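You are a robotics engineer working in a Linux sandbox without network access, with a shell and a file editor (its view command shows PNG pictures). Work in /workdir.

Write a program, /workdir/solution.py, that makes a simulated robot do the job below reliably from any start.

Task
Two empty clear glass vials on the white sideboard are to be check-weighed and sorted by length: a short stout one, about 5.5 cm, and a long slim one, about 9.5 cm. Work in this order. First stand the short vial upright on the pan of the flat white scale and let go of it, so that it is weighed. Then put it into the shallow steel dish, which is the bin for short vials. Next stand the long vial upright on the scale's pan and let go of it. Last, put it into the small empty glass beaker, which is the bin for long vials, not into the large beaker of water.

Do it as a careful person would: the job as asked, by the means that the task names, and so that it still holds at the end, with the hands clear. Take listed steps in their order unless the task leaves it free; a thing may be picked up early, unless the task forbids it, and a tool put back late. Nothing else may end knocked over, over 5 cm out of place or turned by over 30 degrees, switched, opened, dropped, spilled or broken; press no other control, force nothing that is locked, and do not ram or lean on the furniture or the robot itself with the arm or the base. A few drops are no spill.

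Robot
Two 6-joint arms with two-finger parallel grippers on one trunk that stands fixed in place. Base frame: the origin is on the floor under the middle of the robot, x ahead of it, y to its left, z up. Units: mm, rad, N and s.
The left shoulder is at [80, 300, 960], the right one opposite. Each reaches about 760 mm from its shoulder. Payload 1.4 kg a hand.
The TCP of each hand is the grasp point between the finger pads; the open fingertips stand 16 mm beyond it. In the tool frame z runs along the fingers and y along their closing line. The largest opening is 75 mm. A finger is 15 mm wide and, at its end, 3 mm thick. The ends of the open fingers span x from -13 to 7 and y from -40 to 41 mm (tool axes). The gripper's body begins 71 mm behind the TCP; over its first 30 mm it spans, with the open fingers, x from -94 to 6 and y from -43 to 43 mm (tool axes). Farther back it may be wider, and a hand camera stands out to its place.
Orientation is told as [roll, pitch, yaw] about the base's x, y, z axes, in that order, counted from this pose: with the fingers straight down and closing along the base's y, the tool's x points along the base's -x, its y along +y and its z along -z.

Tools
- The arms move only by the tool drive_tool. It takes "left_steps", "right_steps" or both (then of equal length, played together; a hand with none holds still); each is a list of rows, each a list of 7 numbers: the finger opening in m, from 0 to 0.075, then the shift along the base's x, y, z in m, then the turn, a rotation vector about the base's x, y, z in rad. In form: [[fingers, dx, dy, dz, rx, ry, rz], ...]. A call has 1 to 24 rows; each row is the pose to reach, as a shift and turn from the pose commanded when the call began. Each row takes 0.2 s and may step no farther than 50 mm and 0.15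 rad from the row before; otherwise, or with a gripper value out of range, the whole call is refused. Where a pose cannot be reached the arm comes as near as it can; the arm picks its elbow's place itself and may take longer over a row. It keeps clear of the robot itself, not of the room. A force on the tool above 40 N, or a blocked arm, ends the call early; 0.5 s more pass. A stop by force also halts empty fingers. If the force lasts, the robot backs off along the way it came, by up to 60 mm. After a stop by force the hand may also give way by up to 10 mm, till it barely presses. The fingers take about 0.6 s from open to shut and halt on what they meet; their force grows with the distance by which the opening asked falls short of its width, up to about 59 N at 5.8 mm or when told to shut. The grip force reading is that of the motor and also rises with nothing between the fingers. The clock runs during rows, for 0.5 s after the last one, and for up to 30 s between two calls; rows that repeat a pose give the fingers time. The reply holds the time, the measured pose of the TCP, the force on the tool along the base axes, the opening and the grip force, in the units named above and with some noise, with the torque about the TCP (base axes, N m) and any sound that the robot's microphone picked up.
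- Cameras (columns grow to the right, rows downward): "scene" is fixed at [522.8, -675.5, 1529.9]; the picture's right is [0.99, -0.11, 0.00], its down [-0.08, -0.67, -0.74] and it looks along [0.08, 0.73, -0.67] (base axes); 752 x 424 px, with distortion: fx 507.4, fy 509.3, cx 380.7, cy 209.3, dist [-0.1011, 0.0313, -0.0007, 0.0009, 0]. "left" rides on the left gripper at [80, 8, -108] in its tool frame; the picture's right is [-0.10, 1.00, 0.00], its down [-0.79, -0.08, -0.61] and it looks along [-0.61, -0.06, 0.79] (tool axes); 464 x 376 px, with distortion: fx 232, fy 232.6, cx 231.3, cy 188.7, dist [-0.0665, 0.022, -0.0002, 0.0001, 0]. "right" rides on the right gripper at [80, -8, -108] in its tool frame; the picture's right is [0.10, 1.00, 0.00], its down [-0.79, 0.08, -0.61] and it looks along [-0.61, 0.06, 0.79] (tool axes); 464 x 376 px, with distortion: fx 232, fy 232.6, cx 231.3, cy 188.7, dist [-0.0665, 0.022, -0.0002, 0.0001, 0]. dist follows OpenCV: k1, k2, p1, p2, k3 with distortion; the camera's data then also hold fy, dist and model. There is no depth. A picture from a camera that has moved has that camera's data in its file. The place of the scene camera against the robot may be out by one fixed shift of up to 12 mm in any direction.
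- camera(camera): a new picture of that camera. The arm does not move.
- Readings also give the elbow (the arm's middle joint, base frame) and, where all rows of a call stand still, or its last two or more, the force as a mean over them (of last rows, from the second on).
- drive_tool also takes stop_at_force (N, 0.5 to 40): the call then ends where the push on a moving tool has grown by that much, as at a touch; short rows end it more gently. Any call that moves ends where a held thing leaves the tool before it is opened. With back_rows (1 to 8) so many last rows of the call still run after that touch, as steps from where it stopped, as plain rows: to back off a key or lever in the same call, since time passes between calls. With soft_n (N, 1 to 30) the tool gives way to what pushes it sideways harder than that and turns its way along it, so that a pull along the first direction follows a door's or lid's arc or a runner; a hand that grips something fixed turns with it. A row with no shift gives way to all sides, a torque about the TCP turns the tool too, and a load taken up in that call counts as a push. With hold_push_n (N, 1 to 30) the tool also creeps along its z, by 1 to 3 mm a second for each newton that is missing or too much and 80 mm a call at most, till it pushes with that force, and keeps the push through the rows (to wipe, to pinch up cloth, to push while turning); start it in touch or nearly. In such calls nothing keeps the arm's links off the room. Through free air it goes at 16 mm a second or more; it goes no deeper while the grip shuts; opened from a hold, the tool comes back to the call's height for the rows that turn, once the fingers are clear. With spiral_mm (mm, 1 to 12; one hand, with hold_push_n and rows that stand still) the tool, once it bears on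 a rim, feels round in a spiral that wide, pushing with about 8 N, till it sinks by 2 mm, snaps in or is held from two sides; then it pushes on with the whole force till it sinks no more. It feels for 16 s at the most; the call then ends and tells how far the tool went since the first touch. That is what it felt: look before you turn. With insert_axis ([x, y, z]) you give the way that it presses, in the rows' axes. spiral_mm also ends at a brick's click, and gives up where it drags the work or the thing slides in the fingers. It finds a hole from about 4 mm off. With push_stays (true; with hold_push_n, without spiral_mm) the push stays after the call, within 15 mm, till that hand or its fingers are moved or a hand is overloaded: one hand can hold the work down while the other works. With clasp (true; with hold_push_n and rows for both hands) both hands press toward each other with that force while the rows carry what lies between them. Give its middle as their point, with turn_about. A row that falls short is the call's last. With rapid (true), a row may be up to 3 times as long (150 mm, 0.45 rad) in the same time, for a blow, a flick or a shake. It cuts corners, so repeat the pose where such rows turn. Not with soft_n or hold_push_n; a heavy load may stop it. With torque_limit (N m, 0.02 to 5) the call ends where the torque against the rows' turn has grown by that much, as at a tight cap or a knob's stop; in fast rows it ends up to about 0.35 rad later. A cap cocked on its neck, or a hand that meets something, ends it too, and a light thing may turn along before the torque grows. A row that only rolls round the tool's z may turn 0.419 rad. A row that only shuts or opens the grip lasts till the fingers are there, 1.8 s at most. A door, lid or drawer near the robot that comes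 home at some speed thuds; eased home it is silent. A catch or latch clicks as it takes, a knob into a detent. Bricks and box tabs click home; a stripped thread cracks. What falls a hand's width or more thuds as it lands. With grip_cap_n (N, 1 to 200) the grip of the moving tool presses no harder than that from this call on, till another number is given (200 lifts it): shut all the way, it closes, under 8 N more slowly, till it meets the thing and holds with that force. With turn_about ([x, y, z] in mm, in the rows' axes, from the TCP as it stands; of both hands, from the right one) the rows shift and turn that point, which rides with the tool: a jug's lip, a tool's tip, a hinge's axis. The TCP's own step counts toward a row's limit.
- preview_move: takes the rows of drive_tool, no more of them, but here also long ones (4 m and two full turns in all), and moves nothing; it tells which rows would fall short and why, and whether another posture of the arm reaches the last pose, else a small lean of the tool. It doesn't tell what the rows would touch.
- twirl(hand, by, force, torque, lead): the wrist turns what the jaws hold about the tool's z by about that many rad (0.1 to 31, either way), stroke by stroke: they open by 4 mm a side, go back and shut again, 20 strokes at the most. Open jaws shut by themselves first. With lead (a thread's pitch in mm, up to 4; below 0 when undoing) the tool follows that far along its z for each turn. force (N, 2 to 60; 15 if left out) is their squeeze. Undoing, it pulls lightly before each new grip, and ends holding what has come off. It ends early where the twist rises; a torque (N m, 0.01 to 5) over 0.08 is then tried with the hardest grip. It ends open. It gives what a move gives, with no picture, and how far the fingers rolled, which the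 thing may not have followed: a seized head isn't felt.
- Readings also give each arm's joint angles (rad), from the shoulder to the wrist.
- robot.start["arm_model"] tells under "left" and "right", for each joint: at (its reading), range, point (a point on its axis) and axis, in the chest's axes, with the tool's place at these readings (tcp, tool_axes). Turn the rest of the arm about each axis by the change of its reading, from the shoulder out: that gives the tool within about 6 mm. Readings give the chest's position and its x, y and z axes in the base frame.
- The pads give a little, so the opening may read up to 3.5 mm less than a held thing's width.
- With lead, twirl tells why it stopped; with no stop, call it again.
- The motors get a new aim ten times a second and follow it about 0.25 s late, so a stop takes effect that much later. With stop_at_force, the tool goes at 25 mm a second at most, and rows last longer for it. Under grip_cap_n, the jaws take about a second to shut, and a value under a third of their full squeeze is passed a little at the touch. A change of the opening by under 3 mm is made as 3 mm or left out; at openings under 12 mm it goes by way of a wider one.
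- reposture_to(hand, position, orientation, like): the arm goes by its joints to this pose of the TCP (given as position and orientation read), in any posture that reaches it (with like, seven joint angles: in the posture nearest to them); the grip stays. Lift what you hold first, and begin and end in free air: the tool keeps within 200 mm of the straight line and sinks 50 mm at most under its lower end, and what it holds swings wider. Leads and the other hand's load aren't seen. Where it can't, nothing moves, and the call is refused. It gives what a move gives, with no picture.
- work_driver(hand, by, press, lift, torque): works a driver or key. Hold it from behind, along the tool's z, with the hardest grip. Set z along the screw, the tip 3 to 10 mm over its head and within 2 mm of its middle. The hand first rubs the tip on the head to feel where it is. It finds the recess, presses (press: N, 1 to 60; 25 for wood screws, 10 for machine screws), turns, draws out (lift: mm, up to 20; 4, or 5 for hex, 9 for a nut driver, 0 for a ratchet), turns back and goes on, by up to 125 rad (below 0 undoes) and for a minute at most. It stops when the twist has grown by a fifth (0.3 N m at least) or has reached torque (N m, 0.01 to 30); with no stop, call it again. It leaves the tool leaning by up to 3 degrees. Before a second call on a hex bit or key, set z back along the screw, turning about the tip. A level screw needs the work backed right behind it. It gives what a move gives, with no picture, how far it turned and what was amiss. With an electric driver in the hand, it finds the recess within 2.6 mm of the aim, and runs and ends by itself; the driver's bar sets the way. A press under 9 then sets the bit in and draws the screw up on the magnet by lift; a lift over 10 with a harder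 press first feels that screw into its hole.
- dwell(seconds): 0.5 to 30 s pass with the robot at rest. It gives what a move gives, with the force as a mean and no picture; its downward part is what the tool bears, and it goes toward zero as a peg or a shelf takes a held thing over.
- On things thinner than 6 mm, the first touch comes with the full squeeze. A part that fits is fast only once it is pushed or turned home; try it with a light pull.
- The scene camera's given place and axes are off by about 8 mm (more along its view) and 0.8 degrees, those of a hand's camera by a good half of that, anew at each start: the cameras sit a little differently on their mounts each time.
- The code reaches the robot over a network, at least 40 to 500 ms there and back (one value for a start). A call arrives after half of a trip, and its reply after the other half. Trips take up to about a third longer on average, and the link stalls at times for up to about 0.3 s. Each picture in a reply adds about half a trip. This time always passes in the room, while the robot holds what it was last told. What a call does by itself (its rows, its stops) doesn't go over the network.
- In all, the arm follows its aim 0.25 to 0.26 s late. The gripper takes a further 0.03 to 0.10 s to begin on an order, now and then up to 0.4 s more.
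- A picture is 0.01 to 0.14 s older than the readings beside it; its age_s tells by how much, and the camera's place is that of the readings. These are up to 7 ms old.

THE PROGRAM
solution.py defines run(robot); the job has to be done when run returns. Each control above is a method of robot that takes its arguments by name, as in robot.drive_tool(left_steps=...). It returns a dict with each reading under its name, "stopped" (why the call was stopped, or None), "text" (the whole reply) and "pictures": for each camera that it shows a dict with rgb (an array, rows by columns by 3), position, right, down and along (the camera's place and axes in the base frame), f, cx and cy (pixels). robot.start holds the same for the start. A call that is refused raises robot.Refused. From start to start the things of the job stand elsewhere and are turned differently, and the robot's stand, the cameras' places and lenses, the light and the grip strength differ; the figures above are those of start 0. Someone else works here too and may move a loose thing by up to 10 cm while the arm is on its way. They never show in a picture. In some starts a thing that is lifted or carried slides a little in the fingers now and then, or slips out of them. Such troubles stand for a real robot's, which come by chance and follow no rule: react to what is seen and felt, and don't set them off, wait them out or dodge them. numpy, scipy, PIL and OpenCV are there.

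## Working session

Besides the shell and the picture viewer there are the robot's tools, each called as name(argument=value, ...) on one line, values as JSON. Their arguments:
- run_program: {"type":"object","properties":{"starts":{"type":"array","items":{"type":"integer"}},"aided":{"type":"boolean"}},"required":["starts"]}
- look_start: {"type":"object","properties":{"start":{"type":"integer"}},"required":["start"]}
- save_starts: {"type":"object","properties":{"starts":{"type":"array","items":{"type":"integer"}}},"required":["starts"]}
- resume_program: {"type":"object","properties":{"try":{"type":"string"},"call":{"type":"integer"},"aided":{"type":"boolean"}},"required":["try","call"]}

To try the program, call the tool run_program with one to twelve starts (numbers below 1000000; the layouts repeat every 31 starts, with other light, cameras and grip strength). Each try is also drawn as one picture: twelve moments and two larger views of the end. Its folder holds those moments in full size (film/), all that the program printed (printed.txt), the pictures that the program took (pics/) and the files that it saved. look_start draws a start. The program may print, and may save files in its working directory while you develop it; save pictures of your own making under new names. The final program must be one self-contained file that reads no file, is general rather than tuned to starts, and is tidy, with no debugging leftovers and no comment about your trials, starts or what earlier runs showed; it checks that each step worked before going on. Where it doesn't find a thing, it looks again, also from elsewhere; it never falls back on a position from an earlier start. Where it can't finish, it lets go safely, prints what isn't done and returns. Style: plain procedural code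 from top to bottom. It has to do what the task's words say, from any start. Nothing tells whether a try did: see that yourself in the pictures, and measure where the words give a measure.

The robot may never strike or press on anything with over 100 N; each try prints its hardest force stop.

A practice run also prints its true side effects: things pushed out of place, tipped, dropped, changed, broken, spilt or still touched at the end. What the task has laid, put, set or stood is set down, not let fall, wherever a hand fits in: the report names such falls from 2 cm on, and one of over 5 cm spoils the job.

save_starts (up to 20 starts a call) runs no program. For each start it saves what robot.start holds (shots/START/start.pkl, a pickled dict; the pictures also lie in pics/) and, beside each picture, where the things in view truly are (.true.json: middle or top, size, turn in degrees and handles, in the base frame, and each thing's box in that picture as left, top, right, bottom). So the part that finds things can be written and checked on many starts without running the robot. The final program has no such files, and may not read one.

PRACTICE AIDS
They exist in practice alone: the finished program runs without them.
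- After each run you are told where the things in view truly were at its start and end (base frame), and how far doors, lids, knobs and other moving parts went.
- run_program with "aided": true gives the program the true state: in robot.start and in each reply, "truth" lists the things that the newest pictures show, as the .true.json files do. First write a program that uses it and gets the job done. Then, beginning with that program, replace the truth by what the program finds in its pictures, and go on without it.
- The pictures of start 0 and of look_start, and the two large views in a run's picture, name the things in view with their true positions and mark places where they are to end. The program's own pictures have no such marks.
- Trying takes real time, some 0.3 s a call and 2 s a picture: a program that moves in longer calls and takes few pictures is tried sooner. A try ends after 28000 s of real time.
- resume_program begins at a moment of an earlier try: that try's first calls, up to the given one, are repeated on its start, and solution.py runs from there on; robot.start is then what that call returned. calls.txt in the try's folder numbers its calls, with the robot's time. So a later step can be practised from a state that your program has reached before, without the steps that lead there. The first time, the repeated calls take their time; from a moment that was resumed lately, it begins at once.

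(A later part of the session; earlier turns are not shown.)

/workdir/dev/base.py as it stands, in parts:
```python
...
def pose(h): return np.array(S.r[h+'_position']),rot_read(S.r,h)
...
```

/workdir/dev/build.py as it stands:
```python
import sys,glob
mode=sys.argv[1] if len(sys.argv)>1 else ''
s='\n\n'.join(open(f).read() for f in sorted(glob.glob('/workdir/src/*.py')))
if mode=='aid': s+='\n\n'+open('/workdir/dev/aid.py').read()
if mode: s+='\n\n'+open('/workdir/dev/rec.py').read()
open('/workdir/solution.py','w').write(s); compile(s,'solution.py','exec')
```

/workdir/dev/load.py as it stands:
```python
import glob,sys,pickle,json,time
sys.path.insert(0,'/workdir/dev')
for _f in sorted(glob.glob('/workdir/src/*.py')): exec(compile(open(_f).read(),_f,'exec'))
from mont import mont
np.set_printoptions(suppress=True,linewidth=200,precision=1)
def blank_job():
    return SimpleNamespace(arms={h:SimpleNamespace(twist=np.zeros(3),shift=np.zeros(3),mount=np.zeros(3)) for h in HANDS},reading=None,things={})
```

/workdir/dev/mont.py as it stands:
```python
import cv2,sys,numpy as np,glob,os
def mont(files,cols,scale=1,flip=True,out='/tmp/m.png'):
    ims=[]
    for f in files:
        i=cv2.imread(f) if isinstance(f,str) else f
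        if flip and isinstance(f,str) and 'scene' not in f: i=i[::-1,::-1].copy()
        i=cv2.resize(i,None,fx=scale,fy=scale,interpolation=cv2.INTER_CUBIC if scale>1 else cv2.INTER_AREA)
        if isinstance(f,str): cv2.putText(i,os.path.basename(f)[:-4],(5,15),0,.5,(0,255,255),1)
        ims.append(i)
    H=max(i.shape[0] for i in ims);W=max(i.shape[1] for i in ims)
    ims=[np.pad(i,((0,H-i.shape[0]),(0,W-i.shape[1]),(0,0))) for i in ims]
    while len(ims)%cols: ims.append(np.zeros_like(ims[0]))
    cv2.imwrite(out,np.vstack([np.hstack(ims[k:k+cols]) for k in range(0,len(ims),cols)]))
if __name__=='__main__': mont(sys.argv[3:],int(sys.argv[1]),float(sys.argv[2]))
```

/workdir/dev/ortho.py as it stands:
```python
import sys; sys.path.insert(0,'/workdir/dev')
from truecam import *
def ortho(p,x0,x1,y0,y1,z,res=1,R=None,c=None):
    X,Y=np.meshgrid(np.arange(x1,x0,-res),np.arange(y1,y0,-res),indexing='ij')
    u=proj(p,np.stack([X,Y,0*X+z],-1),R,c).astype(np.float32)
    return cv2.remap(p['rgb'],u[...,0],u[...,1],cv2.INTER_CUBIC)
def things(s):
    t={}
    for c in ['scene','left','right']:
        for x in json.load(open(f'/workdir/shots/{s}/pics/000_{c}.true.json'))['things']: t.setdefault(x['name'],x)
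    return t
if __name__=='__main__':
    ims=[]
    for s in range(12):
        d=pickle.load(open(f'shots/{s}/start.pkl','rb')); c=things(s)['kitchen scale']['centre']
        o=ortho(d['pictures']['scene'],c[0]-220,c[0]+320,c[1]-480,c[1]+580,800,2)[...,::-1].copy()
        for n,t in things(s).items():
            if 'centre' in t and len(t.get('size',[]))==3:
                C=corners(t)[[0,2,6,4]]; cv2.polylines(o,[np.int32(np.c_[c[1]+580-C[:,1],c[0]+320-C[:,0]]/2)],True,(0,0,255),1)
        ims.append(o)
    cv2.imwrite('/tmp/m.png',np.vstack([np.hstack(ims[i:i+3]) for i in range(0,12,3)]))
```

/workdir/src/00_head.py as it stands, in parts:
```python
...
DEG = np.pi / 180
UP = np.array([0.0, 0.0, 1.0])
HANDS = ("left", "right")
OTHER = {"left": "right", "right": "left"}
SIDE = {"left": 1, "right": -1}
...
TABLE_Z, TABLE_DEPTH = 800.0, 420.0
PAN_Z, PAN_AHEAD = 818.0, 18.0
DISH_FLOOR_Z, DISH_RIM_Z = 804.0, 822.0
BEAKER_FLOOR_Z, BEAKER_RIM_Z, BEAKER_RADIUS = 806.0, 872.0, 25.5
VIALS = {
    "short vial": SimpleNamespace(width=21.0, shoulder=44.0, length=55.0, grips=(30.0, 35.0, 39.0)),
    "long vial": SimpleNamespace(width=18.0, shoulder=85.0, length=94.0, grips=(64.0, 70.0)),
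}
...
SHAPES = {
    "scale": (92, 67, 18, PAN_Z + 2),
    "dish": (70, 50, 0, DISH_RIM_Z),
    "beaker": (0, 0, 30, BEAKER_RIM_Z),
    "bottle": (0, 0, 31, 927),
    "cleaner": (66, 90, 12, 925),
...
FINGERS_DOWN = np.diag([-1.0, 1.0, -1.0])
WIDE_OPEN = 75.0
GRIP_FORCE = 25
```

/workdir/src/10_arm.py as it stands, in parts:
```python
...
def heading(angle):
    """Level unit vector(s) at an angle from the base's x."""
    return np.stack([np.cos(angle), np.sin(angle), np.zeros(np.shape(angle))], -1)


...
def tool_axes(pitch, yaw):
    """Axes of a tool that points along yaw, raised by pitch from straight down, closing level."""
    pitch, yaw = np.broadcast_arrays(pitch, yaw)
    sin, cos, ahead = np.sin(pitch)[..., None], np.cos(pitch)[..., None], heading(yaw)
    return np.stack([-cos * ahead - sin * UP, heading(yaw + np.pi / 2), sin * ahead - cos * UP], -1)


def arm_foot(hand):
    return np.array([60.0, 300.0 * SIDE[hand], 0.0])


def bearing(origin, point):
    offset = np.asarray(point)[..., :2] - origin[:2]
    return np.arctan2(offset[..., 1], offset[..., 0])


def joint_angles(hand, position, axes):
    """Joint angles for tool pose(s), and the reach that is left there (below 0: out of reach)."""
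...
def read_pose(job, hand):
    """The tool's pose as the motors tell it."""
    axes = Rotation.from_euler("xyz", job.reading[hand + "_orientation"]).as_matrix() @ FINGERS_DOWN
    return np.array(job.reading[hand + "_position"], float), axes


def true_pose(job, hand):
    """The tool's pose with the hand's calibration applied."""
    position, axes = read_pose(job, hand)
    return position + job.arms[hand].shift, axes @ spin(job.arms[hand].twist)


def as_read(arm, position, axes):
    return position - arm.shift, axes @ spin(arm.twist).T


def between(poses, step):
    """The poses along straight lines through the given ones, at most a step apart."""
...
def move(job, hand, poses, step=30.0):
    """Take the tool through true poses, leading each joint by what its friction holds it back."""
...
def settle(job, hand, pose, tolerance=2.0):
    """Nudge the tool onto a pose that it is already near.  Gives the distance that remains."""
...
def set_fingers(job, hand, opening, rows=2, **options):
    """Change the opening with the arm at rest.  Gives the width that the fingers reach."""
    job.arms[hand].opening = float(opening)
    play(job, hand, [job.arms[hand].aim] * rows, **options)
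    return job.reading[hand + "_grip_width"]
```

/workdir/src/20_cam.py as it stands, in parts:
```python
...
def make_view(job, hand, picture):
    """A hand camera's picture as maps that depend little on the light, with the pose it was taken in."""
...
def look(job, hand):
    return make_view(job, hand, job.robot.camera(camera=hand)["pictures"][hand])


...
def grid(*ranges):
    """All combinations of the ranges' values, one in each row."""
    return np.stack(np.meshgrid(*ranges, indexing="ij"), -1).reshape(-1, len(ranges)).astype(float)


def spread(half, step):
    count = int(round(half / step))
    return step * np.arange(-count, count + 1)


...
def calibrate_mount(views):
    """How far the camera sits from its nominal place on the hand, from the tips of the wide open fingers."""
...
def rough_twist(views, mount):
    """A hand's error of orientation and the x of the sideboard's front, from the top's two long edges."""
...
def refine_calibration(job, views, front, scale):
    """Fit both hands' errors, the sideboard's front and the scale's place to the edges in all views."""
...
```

```bash
cd /workdir; cat > src/40_plan.py <<'E'
# ---------------------------------------------------------------- planning

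def prisms(job, skip=()):
    """What stands in the room, in rows of x, y, yaw, half length, half width, rounding, top, hollow."""
    rows = [[job.front + TABLE_DEPTH / 2, 0, 0, TABLE_DEPTH / 2, 2000, 0, TABLE_Z, 0],
            [job.front + TABLE_DEPTH + 505, 0, 0, 500, 2000, 0, 3000, 0]]
    for name, place in job.things.items():
        if name not in skip:
            *outline, top = SHAPES[name.rstrip(" 0123456789")]
            rows.append([*place, *outline, top + job.floors.get(name, TABLE_Z) - TABLE_Z, name == "dish"])
    return np.array(rows, float)


def outline_gap(points, prism):
    """Level distance from points to a prism's outline, below 0 inside."""
    x, y, yaw, half_length, half_width, rounding = prism[:6]
    dx, dy = points[..., 0] - x, points[..., 1] - y
    along = abs(dx * np.cos(yaw) + dy * np.sin(yaw)) - half_length
    across = abs(dy * np.cos(yaw) - dx * np.sin(yaw)) - half_width
    return (np.hypot(np.maximum(along, 0), np.maximum(across, 0))
            + np.minimum(np.maximum(along, across), 0) - rounding)


def clearance(positions, axes, spheres, room):
    """The least distance from spheres that ride on the tool to the room, for each pose."""
    points = np.float32(positions[..., None, :] + spheres[..., :3] @ np.swapaxes(axes, -1, -2))
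    least = np.inf
    for prism in np.float32(room):
        level, above = outline_gap(points, prism), points[..., 2] - prism[6]
        if prism[7]:
            level = abs(level + 1.5) - 1.5
        gap = np.hypot(np.maximum(level, 0), np.maximum(above, 0)) + np.minimum(np.maximum(level, above), 0)
        least = np.minimum(least, (gap - spheres[..., 3]).min(-1))
    return least


def hand_spheres(hand, opening):
    """The fingers, the gripper's body and the camera as spheres (x, y, z, radius) in the tool's axes."""
    finger = np.array([[0, 2, 9, 7], [-5, 4, -12, 12], [-10, 6, -35, 17], [-15, 8, -58, 21]]) + [0, opening / 2, 0, 0]
    body = [[-20, -20, -88, 28], [-20, 20, -88, 28], [-43, 0, -130, 36], [-43, 0, -175, 44]]
    camera = [[88, 8 * SIDE[hand], -118, 18], [55, 6 * SIDE[hand], -120, 10], [20, 3 * SIDE[hand], -120, 12]]
    return np.vstack([finger, finger * [1, -1, 1, 1], body, camera])


def upright_in_tool(pitch):
    return np.stack([-np.sin(pitch), np.zeros(np.shape(pitch)), -np.cos(pitch)], -1)


def vial_spheres(held):
    heights = np.linspace(8, VIALS[held.name].length - 8, 5)
    return np.c_[held.foot + heights[:, None] * upright_in_tool(held.pitch), np.full(5, 14.0)]


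def strain(gap, reach):
    """A cost that grows as a pose runs short of room or of reach; over IMPOSSIBLE where it has none."""
    return ((np.maximum(20 - gap, 0) / 5) ** 2 + (np.maximum(22 - reach, 0) / 8) ** 2
            + IMPOSSIBLE * (np.maximum(3 - gap, 0) + np.maximum(2 - reach, 0)))


def pose_strain(job, hand, positions, axes, opening, skip=()):
    gap = clearance(positions, axes, hand_spheres(hand, opening), prisms(job, skip))
    return strain(gap, joint_angles(hand, *as_read(job.arms[hand], positions, axes))[1])


def pulled_in(job, hand, position, axes, margin=10):
    """The pose, drawn toward the shoulder until it is well in reach."""
    inward = -heading(bearing(arm_foot(hand), position))
    for _ in range(40):
        if joint_angles(hand, *as_read(job.arms[hand], position, axes))[1] > margin:
            break
        position = position + 4 * inward
    return position, axes


def travel(job, hand, goal, held=None, step=30.0):
    """Go to a pose by the lowest way that leaves room, then tell whether the tool got there."""
    start, skip = true_pose(job, hand), [held.name] if held else []
    spheres = hand_spheres(hand, job.arms[hand].opening)
    if held:
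        spheres = np.vstack([spheres, vial_spheres(held)])
    lowest, routes = min(start[0][2], goal[0][2]), []
    for level in np.arange(lowest, max(lowest + 1, 1080), 20):
        for back in (0, 40):
            vias = [pulled_in(job, hand, np.r_[position[:2], max(level, position[2])]
                              - back * heading(bearing(arm_foot(hand), position)), axes)
                    for position, axes in (start, goal)]
            routes.append([via for via, end in zip(vias, (start, goal))
                           if np.linalg.norm(via[0] - end[0]) > 8] + [goal])

    def cost(route):
        positions, axes = between([start] + route, 10)
        reach = joint_angles(hand, *as_read(job.arms[hand], positions, axes))[1]
        gap = clearance(positions, axes, spheres, prisms(job, skip))
        return (np.maximum(24 - gap, 0) ** 2 / 20 + 20 * np.maximum(3 - reach, 0) + 1).sum()

    for _ in range(2):
        if move(job, hand, min(routes, key=cost), step):
            break
        start = true_pose(job, hand)
    return np.linalg.norm(true_pose(job, hand)[0] - goal[0]) < 20


def stances(job, hand, target, name):
    """Ways to stand a hand by a vial's foot, in rows of x, y, z, lean, yaw, opening and cost."""
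    leans, drops = [0], [0]
    x, y, yaw = job.things["scale" if target == "pan" else target]
    if target == "pan":
        offsets = grid(spread(36, 18), spread(40, 20), [0])
        centre, slack = np.array([x, y, PAN_Z]) + PAN_AHEAD * heading(yaw), 22
    elif target == "dish":
        offsets, leans = grid(spread(36, 18), spread(16, 16), [0]), [0, -5, -10]
        centre, slack = np.array([x, y, DISH_FLOOR_Z]), 18
    elif target == "beaker":
        offsets, leans, drops = np.zeros((1, 3)), [0, 4, 8, 12, 16], [0, 5, 10, 14]
        centre, slack = np.array([x, y, BEAKER_FLOOR_Z]), 1
    else:
        offsets, centre, slack = np.zeros((1, 3)), np.array([x, y, job.floors[name]]), 1
    rows = []
    for spot, lean, drop, veer, opening in grid(range(len(offsets)), leans, drops, spread(40, 10), [52, WIDE_OPEN]):
        offset = offsets[int(spot)]
        foot = centre + offset[0] * heading(yaw) + offset[1] * heading(yaw + np.pi / 2) + drop * UP
        facing = bearing(arm_foot(hand), foot) + veer * DEG
        if target == "beaker":
            foot = foot + (30 - drop / 2) * np.tan(lean * DEG) * heading(facing)
        cost = (offset @ offset / slack ** 2 + (lean / 5) ** 2 + (drop / 4) ** 2 + (veer / 25) ** 2
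                + (opening < WIDE_OPEN) * (1 if target == name else -0.5))
        rows.append([*foot, lean * DEG, facing, opening, cost])
    return np.array(rows)


def stance_pose(stance, pitch, foot_in_tool):
    axes = tool_axes(pitch + stance[..., 3], stance[..., 4])
    return stance[..., :3] - (axes @ foot_in_tool[..., None])[..., 0], axes


def way_up(stance):
    """The direction of a vial's axis in a stance."""
    return np.cos(stance[..., 3:4]) * UP - np.sin(stance[..., 3:4]) * heading(stance[..., 4])


def way_back(stance):
    """From a vial to where the open hand stands clear of it and sees it between the fingers."""
    return -STAND_OFF * heading(stance[..., 4]) + 20 * UP


def stance_costs(job, hand, target, name, pitches, feet_in_tool):
    """The stances at a target, and what each costs for each of the ways to hold the vial."""
    table = stances(job, hand, target, name)
    rise = BEAKER_RIM_Z + 8 - table[:, 2:3] if target == "beaker" else np.full((len(table), 1), 24.0)
    costs = np.zeros((len(table), len(pitches)))
    for opening in np.unique(table[:, 5]):
        rows = table[:, 5] == opening
        stance = table[rows, None]
        position, axes = stance_pose(stance, pitches, feet_in_tool)
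        shifts = (0, way_back(stance) / 2, way_back(stance), rise[rows, None] * way_up(stance))
        costs[rows] = stance[..., 6] + np.max(
            [pose_strain(job, hand, position + shift, axes, opening, [name]) for shift in shifts], 0)
    return table, costs


def plan_transfer(job, name, target, hands=HANDS, spot_costs=None):
    """The hand, stance, pitch and grip height that best suit both taking a vial and its target."""
    grips = VIALS[name].grips
    pitches, heights = grid(np.arange(38, 71, 4) * DEG, grips).T
    feet = -heights[:, None] * upright_in_tool(pitches)
    liking = ((pitches / DEG - 44) / 14) ** 2 + (heights - grips[0]) / 4
    plans = []
    for hand in hands:
        table, taking = stance_costs(job, hand, name, name, pitches, feet)
        onward, setting = stance_costs(job, hand, target, name, pitches, feet)
        if spot_costs:
            setting = setting + spot_costs(onward)[:, None]
        total = taking.min(0) + setting.min(0) + liking
        best = total.argmin()
        plans.append(SimpleNamespace(cost=total[best], hand=hand, stance=table[taking[:, best].argmin()],
                                     pitch=pitches[best], foot=feet[best]))
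    return min(plans, key=lambda plan: plan.cost)


def onward_costs(job, name, bin_name):
    """A function that tells, for stances on the pan, how hard it is to take the vial from there to its bin."""
    pitches, heights = grid(np.arange(38, 71, 4) * DEG, VIALS[name].grips).T
    feet = -heights[:, None] * upright_in_tool(pitches)
    costs = {}
    for hand in HANDS:
        table, taking = stance_costs(job, hand, "pan", name, pitches, feet)
        total = (taking + stance_costs(job, hand, bin_name, name, pitches, feet)[1].min(0)).min(1)
        for stance, cost in zip(table, total):
            costs[tuple(stance[:2])] = min(cost, costs.get(tuple(stance[:2]), np.inf))
    spots, values = np.array(list(costs)), np.array(list(costs.values()))
    return lambda table: values[np.linalg.norm(table[:, None, :2] - spots, axis=2).argmin(1)]
E
cat >> src/00_head.py <<'E'
STAND_OFF = 55.0
IMPOSSIBLE = 100.0
E
cat > /tmp/a.py <<'E'
exec(open('/workdir/dev/load.py').read())
from ortho import things
def from_truth(job,T):
    sx,sy=T['kitchen scale']['centre'][:2]; job.front=sx-160; job.floors={}
    job.things={'scale':np.array([sx,sy,0.]),'bottle 0':np.array([sx+50,sy-320,0.]),'bottle 1':np.array([sx+50,sy-420,0.]),'cleaner':np.array([sx+20,sy+470,0.])}
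    for a,b in (('short vial','short glass vial'),('long vial','slim glass vial'),('dish','steel dish'),('beaker','small beaker')):
        job.things[a]=np.r_[T[b]['centre'][:2],T[b]['yaw']*DEG]
    job.floors={n:800. for n in VIALS}
for s in range(31):
    job=blank_job(); from_truth(job,things(s)); t=time.time(); o=''
    for name,b in (('short vial','dish'),('long vial','beaker')):
        sc=onward_costs(job,name,b)
        for target in ('pan',b):
            p=plan_transfer(job,name,target,spot_costs=sc if target=='pan' else None)
            tab,c=stance_costs(job,p.hand,target,name,np.array([p.pitch]),p.foot[None]); c=c[:,0]+(sc(tab) if target=='pan' else 0); st=tab[c.argmin()]
            veer=lambda st:(st[4]-bearing(arm_foot(p.hand),st))/DEG
            o+=' | %s c%.0f p%.0f g%.0f v%.0f/%.0f'%(p.hand[0],p.cost,p.pitch/DEG,np.linalg.norm(p.foot),veer(p.stance),veer(st))
            if target=='pan': o+=' at%s'%(st[:2]-job.things['scale'][:2]-[18,0]).astype(int)
            elif st[3] or st[2]>806: o+=' l%.0f z%.0f'%(st[3]/DEG,st[2])
            job.things[name]=np.r_[st[:2],0]; job.floors[name]=st[2]
    print(s,o,round(time.time()-t))
E
python3 /tmp/a.py
```

```text
0  | r c3 p46 g35 v-10/0 at[0 0] | r c4 p54 g35 v-10/0 | r c11 p42 g64 v0/0 at[0 0] | r c16 p66 g70 v0/0 l4 z811 3
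1  | r c8 p58 g39 v10/-10 at[-18  20] | l c3 p58 g30 v-10/0 l-5 z804 | r c33 p62 g64 v0/0 at[0 0] | r c36 p62 g70 v0/0 l16 z816 3
2  | l c9 p54 g39 v0/-10 at[0 0] | l c1 p50 g30 v0/0 | r c10 p50 g64 v0/0 at[0 0] | r c12 p50 g64 v0/0 3
3  | r c1 p46 g35 v10/-10 at[0 0] | r c1 p50 g35 v-10/0 | r c10 p42 g64 v0/0 at[0 0] | r c12 p46 g64 v0/0 3
4  | r c2 p46 g35 v0/0 at[-18   0] | l c3 p54 g35 v0/-10 | r c10 p46 g64 v0/0 at[0 0] | r c12 p46 g64 v0/0 3
5  | r c5 p50 g39 v0/0 at[0 0] | r c4 p54 g35 v-10/10 | r c12 p46 g64 v0/0 at[0 0] | r c17 p66 g70 v-10/-0 l4 z811 3
6  | l c7 p58 g39 v-30/0 at[-18  20] | l c1 p58 g30 v-10/0 | r c29 p62 g64 v0/0 at[0 0] | r c32 p66 g70 v-10/0 l12 z816 3
7  | r c3 p50 g35 v-10/0 at[0 0] | r c2 p50 g30 v0/0 | r c11 p42 g64 v0/0 at[0 0] | r c16 p66 g70 v0/0 l4 z811 3
8  | r c7 p50 g39 v0/0 at[-18   0] | l c2 p54 g35 v0/0 | r c10 p46 g64 v0/0 at[0 0] | r c14 p58 g70 v0/0 3
9  | r c2 p46 g35 v0/0 at[0 0] | r c3 p58 g30 v30/0 | r c13 p46 g64 v0/0 at[0 0] | r c19 p66 g70 v-10/-0 l8 z811 3
10  | r c3 p50 g35 v0/0 at[-18   0] | l c3 p54 g35 v0/0 | r c10 p46 g64 v0/0 at[0 0] | r c12 p46 g64 v0/0 3
11  | r c1 p50 g30 v0/-10 at[0 0] | l c3 p54 g39 v-10/0 | r c21 p50 g64 v0/0 at[0 0] | r c27 p70 g70 v30/-30 l8 z816 3
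12  | l c5 p58 g30 v10/-10 at[-18  20] | l c4 p58 g35 v-10/-10 l-5 z804 | r c12 p62 g64 v0/0 at[0 0] | r c14 p62 g70 v0/0 3
13  | l c3 p54 g30 v0/-10 at[-18   0] | l c3 p54 g35 v0/10 | r c10 p46 g64 v0/0 at[0 0] | r c12 p46 g64 v0/0 3
14  | l c3 p54 g30 v20/-10 at[-18   0] | l c3 p54 g35 v0/-10 | r c10 p46 g64 v0/0 at[0 0] | r c12 p46 g64 v0/0 3
15  | r c1 p50 g35 v10/0 at[0 0] | l c1 p50 g30 v0/10 | r c10 p50 g64 v0/0 at[0 0] | r c12 p50 g64 v0/0 3
16  | l c3 p54 g30 v0/-10 at[-18   0] | l c3 p54 g35 v0/10 | r c13 p46 g64 v0/0 at[0 0] | r c19 p66 g70 v-10/-0 l8 z811 3
17  | r c5 p50 g30 v-30/0 at[-18   0] | r c5 p58 g35 v-10/-10 | r c11 p58 g64 v0/0 at[0 0] | r c15 p62 g70 v0/0 3
18  | r c18 p46 g39 v10/0 at[-36  40] | l c7 p62 g39 v0/0 l-5 z804 | r c14 p50 g64 v0/0 at[-18   0] | r c18 p70 g70 v-10/0 l4 z811 3
19  | r c2 p46 g35 v0/0 at[-18   0] | l c3 p54 g35 v0/-10 | r c23 p46 g64 v0/0 at[0 0] | r c29 p70 g70 v30/0 l8 z816 3
20  | r c2 p46 g35 v0/0 at[0 0] | r c3 p54 g35 v-10/0 | r c10 p46 g64 v0/0 at[0 0] | r c12 p46 g64 v0/0 3
21  | l c5 p54 g39 v-20/-10 at[0 0] | l c3 p54 g39 v-10/0 | r c10 p50 g64 v0/0 at[0 0] | r c12 p50 g64 v0/0 3
22  | l c5 p54 g35 v10/0 at[-18   0] | l c3 p54 g35 v0/10 | r c10 p46 g64 v0/0 at[0 0] | r c12 p46 g64 v0/0 3
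23  | l c1 p50 g30 v0/0 at[0 0] | l c2 p54 g35 v-10/-10 | r c12 p50 g64 v0/0 at[0 0] | r c17 p66 g70 v0/0 l4 z811 3
24  | r c-0 p46 g35 v0/0 at[0 0] | r c1 p50 g35 v0/10 | r c10 p42 g64 v0/0 at[0 0] | r c12 p54 g64 v0/0 3
25  | r c2 p46 g35 v0/0 at[-18   0] | l c2 p54 g35 v0/0 | r c10 p46 g64 v0/0 at[0 0] | r c12 p46 g64 v0/0 3
26  | r c10 p50 g30 v-30/0 at[-18  20] | l c8 p62 g39 v-10/0 l-5 z804 | r c11 p58 g64 v0/0 at[0 0] | r c14 p54 g64 v0/0 3
27  | l c0 p50 g30 v0/0 at[0 0] | l c2 p50 g35 v0/-20 | l c10 p50 g64 v0/0 at[0 0] | r c13 p54 g64 v0/0 3
28  | r c2 p46 g35 v0/0 at[-18   0] | l c3 p54 g35 v0/10 | r c14 p46 g64 v-40/0 at[0 0] | r c12 p46 g64 v0/0 3
29  | r c1 p46 g35 v-20/0 at[0 0] | r c2 p50 g35 v0/0 | r c10 p46 g64 v0/0 at[0 0] | r c13 p54 g64 v0/-20 3
30  | r c6 p46 g35 v0/0 at[-18  20] | l c5 p58 g30 v0/-10 l-5 z804 | r c10 p42 g64 v0/0 at[0 0] | r c12 p54 g64 v0/0 3
```

```bash
cd /workdir; python3 - <<'E'
import re
def sub(f,a,b):
    s=open(f).read(); assert s.count(a)==1,(f,a,s.count(a)); open(f,'w').write(s.replace(a,b))
sub('src/00_head.py','grips=(64.0, 70.0)','grips=(62.0, 72.0)')
sub('src/40_plan.py','[0, 5, 10, 14]','[0, 3, 7, 11]')
sub('src/40_plan.py','''    for spot, lean, drop, veer, opening in grid(range(len(offsets)), leans, drops, spread(40, 10), [52, WIDE_OPEN]):''','''    openings = [34] if target == "beaker" else [52, WIDE_OPEN]
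    for spot, lean, drop, veer, opening in grid(range(len(offsets)), leans, drops, spread(40, 10), openings):''')
sub('src/40_plan.py','''        costs[rows] = stance[..., 6] + np.max(
            [pose_strain(job, hand, position + shift, axes, opening, [name]) for shift in shifts], 0)
''','''        skip = [name, "beaker"] if target == "beaker" else [name]
        costs[rows] = stance[..., 6] + np.max(
            [pose_strain(job, hand, position + shift, axes, opening, skip) for shift in shifts], 0)
        if target == "beaker":
            costs[rows] += IMPOSSIBLE * np.maximum(BEAKER_RIM_Z + 7 - position[..., 2], 0)
''')
sub('src/40_plan.py','''def pose_strain(''','''def other_hand(job, hand):
    """A prism round the other hand."""
    position, axes = true_pose(job, OTHER[hand])
    yaw = np.arctan2(axes[1, 1], axes[0, 1]) - np.pi / 2
    return [*(position - 130 * heading(yaw))[:2], yaw, 100, 0, 55, position[2] + 250, 0]


def pose_strain(''')
sub('src/40_plan.py','''    lowest, routes = min(start[0][2], goal[0][2]), []
''','''    room = np.vstack([prisms(job, skip), other_hand(job, hand)])
    lowest, routes = min(start[0][2], goal[0][2]), []
''')
sub('src/40_plan.py','gap = clearance(positions, axes, spheres, prisms(job, skip))','gap = clearance(positions, axes, spheres, room)')
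sub('src/40_plan.py','''def stances(job''','''def viewpoint(job, hand, point, yaw, distance, slope, aside=0.0, held=None):
    """A free pose, near the wished one, whose camera looks down on a point from below the fingertips."""
    options = grid(distance + np.arange(0, 141, 20), slope + spread(12 * DEG, 4 * DEG),
                   yaw + spread(40 * DEG, 8 * DEG), np.array([17, 22, 27]) * DEG)
    far, down, facing, below = options.T
    axes = tool_axes(CAMERA_LEVEL - down + below, facing + aside)
    eyes = point + far[:, None] * (np.sin(down)[:, None] * UP - np.cos(down)[:, None] * heading(facing))
    positions = eyes - axes @ [80, 8 * SIDE[hand], -108]
    spheres = hand_spheres(hand, job.arms[hand].opening)
    if held:
        spheres = np.vstack([spheres, vial_spheres(held)])
    room = np.vstack([prisms(job, [held.name] if held else []), other_hand(job, hand)])
    cost = strain(clearance(positions, axes, spheres, room) - 10,
                  joint_angles(hand, *as_read(job.arms[hand], positions, axes))[1])
    cost += (((options - [distance, slope, yaw, 22 * DEG]) / [50, 8 * DEG, 15 * DEG, 6 * DEG]) ** 2).sum(1)
    return positions[cost.argmin()], axes[cost.argmin()]


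def raised_pose(hand, inward, radius=370.0, height=1090.0):
    """A pose high up in front of the shoulder, swung toward the other arm by an angle."""
    yaw = -SIDE[hand] * inward
    return arm_foot(hand) + radius * heading(yaw) + height * UP, tool_axes(23 * DEG, yaw)


def stances(job''')
sub('src/00_head.py','WIDE_OPEN = 75.0\n','CAMERA_LEVEL = 52.4 * DEG  # the pitch at which a hand camera looks level\nWIDE_OPEN = 75.0\n')
E
cat > dev/rec.py <<'E'
import pickle as _pk, traceback as _tb
_run = run
class _Rec:
    def __init__(s, robot):
        s.r = robot; s.start = robot.start; s.Refused = robot.Refused; s.log = []; s.truth = robot.start.get('truth'); s.job = None
    def __getattr__(s, name):
        def call(**kw):
            import sys
            f = sys._getframe(1); st = []
            while f and f.f_code.co_name != 'run':
                if 'job' in f.f_locals: s.job = f.f_locals['job']
                st.append('%s:%d' % (f.f_code.co_name, f.f_lineno)); f = f.f_back
            out = getattr(s.r, name)(**kw)
            s.truth = out.get('truth', s.truth)
            j = s.job
            snap = _pk.loads(_pk.dumps({k: v for k, v in vars(j).items() if k in ('arms', 'things', 'floors', 'front')})) if j else None
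            s.log.append(dict(name=name, kw=kw, out=dict(out), stack=st[::-1], job=snap))
            return out
        return call
def note(job, *a):
    job.robot.log.append(dict(name='note', text=' '.join(str(np.round(x, 1)) if isinstance(x, (np.ndarray, float)) else str(x) for x in a)))
def run(robot):
    np.set_printoptions(suppress=True, linewidth=200)
    rec = _Rec(robot)
    try: _run(rec)
    finally: _pk.dump(dict(start=dict(robot.start), log=rec.log), open('log.pkl', 'wb'))
E
cat > dev/aid.py <<'E'
NAMES={'short vial':'short glass vial','long vial':'slim glass vial','dish':'steel dish','beaker':'small beaker','scale':'kitchen scale'}
def tr(job,n):
    for t in job.robot.truth:
        if t['name']==NAMES[n]: job.seen[n]=t
    return job.seen[n]
def sync(job,skip=()):
    moved=0
    for n in NAMES:
        if n in skip: continue
        t=tr(job,n); new=np.r_[t['centre'][:2],(t['yaw']+(90 if n=='scale' else 0))*DEG]
        if n in job.things and np.hypot(*(new-job.things[n])[:2])>8: note(job,'MOVED',n,job.things[n][:2],new[:2]); moved=1
        job.things[n]=new
    return moved
def rel(job,hand,n,tag):
    t=tr(job,n); p,R=true_pose(job,hand)
    note(job,tag,n,'foot',t['foot_top_z'][0],'tilt',t['tilt'],'yaw',t['yaw'],'in tool',(np.array(t['centre'])-p)@R,'w',job.reading[hand+'_grip_width'])
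    return t
def park(job,hand):
    goal=raised_pose(hand,-10*DEG,340,1020)
    if np.linalg.norm(true_pose(job,hand)[0]-goal[0])>25: travel(job,hand,goal,step=40)
def lower(job,hand,pose,name):
    move(job,hand,[(pose[0]+7*UP,pose[1])],12); settle(job,hand,(pose[0]+7*UP,pose[1]),2.5)
    stalls=0; zs=[]
    for _ in range(10):
        z=true_pose(job,hand)[0][2]
        move(job,hand,[(np.r_[pose[0][:2],z-3.5],pose[1])])
        z2=true_pose(job,hand)[0][2]; zs.append((round(float(z2-pose[0][2]),1),tr(job,name)['foot_top_z'][0]))
        stalls=stalls+1 if z-z2<1.2 else 0
        if stalls>=(2 if z2<pose[0][2]+2 else 3): break
    note(job,'lower',zs)
def transfer(job,name,target,bin_name):
    vial=VIALS[name]
    for attempt in range(4):
        sync(job)
        if tr(job,name)['tilt']>20: return False
        sc=onward_costs(job,name,bin_name) if target=='pan' else None
        plan=plan_transfer(job,name,target,spot_costs=sc); hand=plan.hand; st=plan.stance
        park(job,OTHER[hand]); job.arms[hand].opening=st[5]
        travel(job,hand,viewpoint(job,hand,st[:3]+vial.length/2*UP,st[4],220,42*DEG)); look(job,hand)
        if sync(job): continue
        p,R=stance_pose(st,plan.pitch,plan.foot)
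        travel(job,hand,(p+way_back(st),R)); look(job,hand)
        if sync(job): continue
        move(job,hand,[(p,R)],15); e=np.linalg.norm(true_pose(job,hand)[0]-p); note(job,'first err',e,'then',settle(job,hand,(p,R))); look(job,hand); rel(job,hand,name,'open')
        w=set_fingers(job,hand,0,3,grip_cap_n=GRIP_FORCE); look(job,hand); t=rel(job,hand,name,'shut')
        held=SimpleNamespace(name=name,pitch=plan.pitch,foot=plan.foot)
        c0=(np.array(t['centre'])-true_pose(job,hand)[0])@true_pose(job,hand)[1]
        def update(tag):
            t=rel(job,hand,name,tag); c=(np.array(t['centre'])-true_pose(job,hand)[0])@true_pose(job,hand)[1]
            u=upright_in_tool(plan.pitch); held.foot=plan.foot+u*((c-c0)@u)
            return job.reading[hand+'_grip_width']>10 and np.linalg.norm(c-c0)<45
        move(job,hand,[(p+24*UP,R)],12); look(job,hand)
        if update('lifted'): break
        set_fingers(job,hand,st[5]); move(job,hand,[(p+way_back(st)+30*UP,R)]); look(job,hand)
    else: return False
    if target!='pan':
        pt=np.r_[job.things[target][:2],836 if target=='beaker' else 812]
        travel(job,hand,viewpoint(job,hand,pt,bearing(arm_foot(hand),pt),240,32*DEG,20*DEG*-SIDE[hand],held),held,20); look(job,hand)
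        if not update('binlook'): return False
    for k in range(3):
        sync(job,[name])
        tab,c=stance_costs(job,hand,target,name,np.array([held.pitch]),held.foot[None]); st=tab[(c[:,0]+(sc(tab) if sc else 0)).argmin()]
        p,R=stance_pose(st,held.pitch,held.foot); rise=BEAKER_RIM_Z+10-st[2] if target=='beaker' else 24
        travel(job,hand,(p+rise*way_up(st),R),held,20); settle(job,hand,(p+rise*way_up(st),R),3); look(job,hand)
        if not update('above'): return False
        if not sync(job,[name]): break
    if target!='dish':
        o=OTHER[hand]
        travel(job,o,viewpoint(job,o,st[:3]+50*UP,st[4]-SIDE[o]*75*DEG,240,18*DEG),step=40); look(job,o); update('observed')
    p,R=stance_pose(st,held.pitch,held.foot)
    if target=='beaker':
        move(job,hand,[(p+35*way_up(st),R)],10); look(job,hand); update('half')
        move(job,hand,[(p,R)],10); note(job,'err',settle(job,hand,(p,R)))
    else: lower(job,hand,(p,R),name)
    look(job,hand); update('down')
    set_fingers(job,hand,min(st[5],job.reading[hand+'_grip_width']+10)); rel(job,hand,name,'loose')
    set_fingers(job,hand,st[5],1)
    move(job,hand,[(p+way_back(st)+(15*UP if target=='beaker' else 0),R)],15); look(job,hand); t=rel(job,hand,name,'back')
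    job.things[name]=np.r_[t['centre'][:2],0]; job.floors[name]=PAN_Z if target=='pan' else st[2]
    return True
def run(robot):
    job=SimpleNamespace(robot=robot,reading=robot.start,things={},floors={n:TABLE_Z for n in VIALS},seen={},arms={},front=470)
    for h in HANDS: job.arms[h]=SimpleNamespace(twist=np.zeros(3),shift=np.zeros(3),mount=np.zeros(3),aim=read_pose(job,h),way=np.zeros(6),opening=WIDE_OPEN)
    first={h:make_view(job,h,robot.start['pictures'][h]) for h in HANDS}; views=[]; F=[]
    for h in HANDS: move(job,h,[(read_pose(job,h)[0]+[-20,0,70],tool_axes(0.1,0.)),raised_pose(h,4*DEG)],40)
    for h in HANDS:
        a=job.arms[h]; vs=[look(job,h)]; m=calibrate_mount([first[h]]+vs); a.mount=m if m is not None else np.zeros(3)
        a.opening=3.0; move(job,h,[raised_pose(h,30*DEG)],40); vs.append(look(job,h)); move(job,h,[raised_pose(h,-10*DEG,340,1020)],40)
        a.twist,f=rough_twist(vs,a.mount); F.append(f); views+=vs; note(job,'mount',m,'rough',a.twist/DEG,f)
    sync(job); s=job.things['scale']
    job.front,sc=refine_calibration(job,views,np.mean(F),s)
    note(job,'cal',job.front-s[0]+160,sc-s,*[x for h in HANDS for x in (job.arms[h].twist/DEG,job.arms[h].shift)])
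    for h in HANDS: job.arms[h].shift-=[job.front-s[0]+160,(sc-s)[1],4]
    job.things.update({'bottle 0':s+[50,-320,0],'bottle 1':s+[50,-420,0],'cleaner':s+[20,470,0]})
    for name,b in (('short vial','dish'),('long vial','beaker')):
        for target in ('pan',b):
            if not transfer(job,name,target,b): print('failed',name,target); break
    for h in HANDS: park(job,h)
    for h in HANDS:
        move(job,h,[raised_pose(h,20*DEG)],40); look(job,h); park(job,h)
E
cat > dev/notes.py <<'E'
import pickle,sys,re
for d in sys.argv[2:]:
    print('==',d)
    for e in pickle.load(open(d+'/log.pkl','rb'))['log']:
        if e['name']=='note':
            if re.search(sys.argv[1],e['text']): print(' ',e['text'])
        elif e['out'].get('stopped') or re.search('out of reach|sound|hear|thud',e['out']['text']): print('  !',e['stack'][-4:-1],e['out'].get('stopped'),[l[:150] for l in e['out']['text'].split('\n') if re.search('reach|sound|hear|thud',l)])
E
python3 dev/build.py aid
```

```text
(no output)
```

run_program(starts=[0,6], aided=true)

```text
start 0: the program ran to its end; ended at 216 s after 127 calls; force stops 0; side effects: none; picture: runs/006_start0/film.png
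truly, at the start (base frame, mm): short glass vial middle [497.0, 131.0, 827.0], turned -144.0 degrees; kitchen scale pan top [648.0, -120.0, 818.0], turned -90.0 degrees; return dish top [620.0, 125.0, 804.0], turned -173.0 degrees; slim glass vial middle [538.0, -237.0, 847.0], turned -39.0 degrees; small beaker middle [790.0, -280.0, 836.0], turned -175.0 degrees; cleaner start button middle [577.0, 350.0, 839.0], slid to -0.0 (shut 0.0, open 2.0); kitchen scale tare button middle [544.0, -175.0, 819.0], slid to -0.0 (shut 0.0, open 2.0); cleaner lid middle [646.0, 350.0, 918.0], turned to -0.0 degrees (shut 0.0, open 105.0); ultrasonic cleaner middle [650.0, 350.0, 857.0], turned -90.0 degrees; steel dish middle [620.0, 125.0, 811.0], turned -173.0 degrees; kitchen scale middle [630.0, -120.0, 809.0], turned -90.0 degrees; citrus stock bottle middle [680.0, -440.0, 862.0], turned -90.0 degrees; stock bottle cap middle [680.0, -440.0, 918.0], turned -90.0 degrees; large beaker middle [600.0, 540.0, 862.0], turned -90.0 degrees; amber stock bottle middle [680.0, -540.0, 862.0], turned -90.0 degrees; stock bottle cap middle [680.0, -540.0, 918.0], turned -90.0 degrees
truly, at the end (base frame, mm): short glass vial middle [610.0, 111.0, 831.0], turned -142.0 degrees; kitchen scale pan top [648.0, -120.0, 818.0], turned -90.0 degrees; return dish top [619.0, 123.0, 804.0], turned -174.0 degrees; slim glass vial middle [786.0, -279.0, 850.0], turned -58.0 degrees; small beaker middle [785.0, -279.0, 836.0], turned -171.0 degrees; cleaner start button middle [577.0, 350.0, 839.0], slid to -0.0 (shut 0.0, open 2.0); cleaner lid middle [646.0, 350.0, 918.0], turned to -0.0 degrees (shut 0.0, open 105.0); kitchen scale tare button middle [544.0, -175.0, 819.0], slid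 to -0.0 (shut 0.0, open 2.0); ultrasonic cleaner middle [650.0, 350.0, 857.0], turned -90.0 degrees; stock bottle cap middle [680.0, -440.0, 918.0], turned -90.0 degrees; large beaker middle [600.0, 540.0, 862.0], turned -90.0 degrees; citrus stock bottle middle [680.0, -440.0, 862.0], turned -90.0 degrees; stock bottle cap middle [680.0, -540.0, 918.0], turned -90.0 degrees; amber stock bottle middle [680.0, -540.0, 862.0], turned -90.0 degrees; steel dish middle [619.0, 123.0, 811.0], turned -174.0 degrees; kitchen scale middle [630.0, -120.0, 809.0], turned -90.0 degrees
truly, parts that move: cleaner start button slides from 0 (shut) to 2 (open) mm: -0 at the start, -0 to -0 on the way, -0 at the end; kitchen scale tare button slides from 0 (shut) to 2 (open) mm: -0 at the start, -0 to -0 on the way, -0 at the end; cleaner lid turns from 0 (shut) to 105 (open) degrees: -0 at the start, -0 to -0 on the way, -0 at the end; top sideboard drawer slides from 0 (shut) to 308 (open) mm: 0 at the start, 0 to 0 on the way, 0 at the end

start 6: the program crashed; ended at 14 s after 10 calls; force stops 0; side effects: none; picture: runs/006_start6/film.png
truly, at the start (base frame, mm): short glass vial middle [581.0, 89.0, 827.0], turned -173.0 degrees; kitchen scale pan top [698.0, -20.0, 818.0], turned -90.0 degrees; return dish top [615.0, 258.0, 804.0], turned 103.0 degrees; slim glass vial middle [642.0, -174.0, 847.0], turned -120.0 degrees; small beaker middle [826.0, -237.0, 836.0], turned 172.0 degrees; steel dish middle [615.0, 258.0, 811.0], turned 103.0 degrees; cleaner start button middle [627.0, 450.0, 839.0], slid to -0.0 (shut 0.0, open 2.0); kitchen scale tare button middle [594.0, -75.0, 819.0], slid to -0.0 (shut 0.0, open 2.0); cleaner lid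 middle [696.0, 450.0, 918.0], turned to -0.0 degrees (shut 0.0, open 105.0); citrus stock bottle middle [730.0, -340.0, 862.0], turned -90.0 degrees; stock bottle cap middle [730.0, -340.0, 918.0], turned -90.0 degrees; ultrasonic cleaner middle [700.0, 450.0, 857.0], turned -90.0 degrees; amber stock bottle middle [730.0, -440.0, 862.0], turned -90.0 degrees; stock bottle cap middle [730.0, -440.0, 918.0], turned -90.0 degrees; kitchen scale middle [680.0, -20.0, 809.0], turned -90.0 degrees; large beaker middle [650.0, 640.0, 862.0], turned -90.0 degrees
truly, at the end (base frame, mm): short glass vial middle [581.0, 89.0, 827.0], turned -173.0 degrees; kitchen scale pan top [698.0, -20.0, 818.0], turned -90.0 degrees; return dish top [615.0, 258.0, 804.0], turned 103.0 degrees; slim glass vial middle [642.0, -174.0, 847.0], turned -120.0 degrees; small beaker middle [826.0, -237.0, 836.0], turned 172.0 degrees; cleaner start button middle [627.0, 450.0, 839.0], slid to -0.0 (shut 0.0, open 2.0); steel dish middle [615.0, 258.0, 811.0], turned 103.0 degrees; cleaner lid middle [696.0, 450.0, 918.0], turned to -0.0 degrees (shut 0.0, open 105.0); stock bottle cap middle [730.0, -340.0, 918.0], turned -90.0 degrees; stock bottle cap middle [730.0, -440.0, 918.0], turned -90.0 degrees; ultrasonic cleaner middle [700.0, 450.0, 857.0], turned -90.0 degrees; citrus stock bottle middle [730.0, -340.0, 862.0], turned -90.0 degrees; amber stock bottle middle [730.0, -440.0, 862.0], turned -90.0 degrees; kitchen scale tare button middle [594.0, -75.0, 819.0], slid to -0.0 (shut 0.0, open 2.0); large beaker middle [650.0, 640.0, 862.0], turned -90.0 degrees
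truly, parts that move: cleaner start button slides from 0 (shut) to 2 (open) mm: -0 at the start, -0 to -0 on the way, -0 at the end; kitchen scale tare button slides from 0 (shut) to 2 (open) mm: -0 at the start, -0 to -0 on the way, -0 at the end; cleaner lid turns from 0 (shut) to 105 (open) degrees: -0 at the start, -0 to -0 on the way, -0 at the end
Traceback (most recent call last):
  File "solution.py", line 718, in run
    try: _run(rec)
         ~~~~^^^^^
  File "solution.py", line 681, in run
    sync(job); s=job.things['scale']
    ~~~~^^^^^
  File "solution.py", line 601, in sync
    t=tr(job,n); new=np.r_[t['centre'][:2],(t['yaw']+(90 if n=='scale' else 0))*DEG]
  File "solution.py", line 596, in tr
    return job.seen[n]
           ~~~~~~~~^^^
KeyError: 'scale'
```

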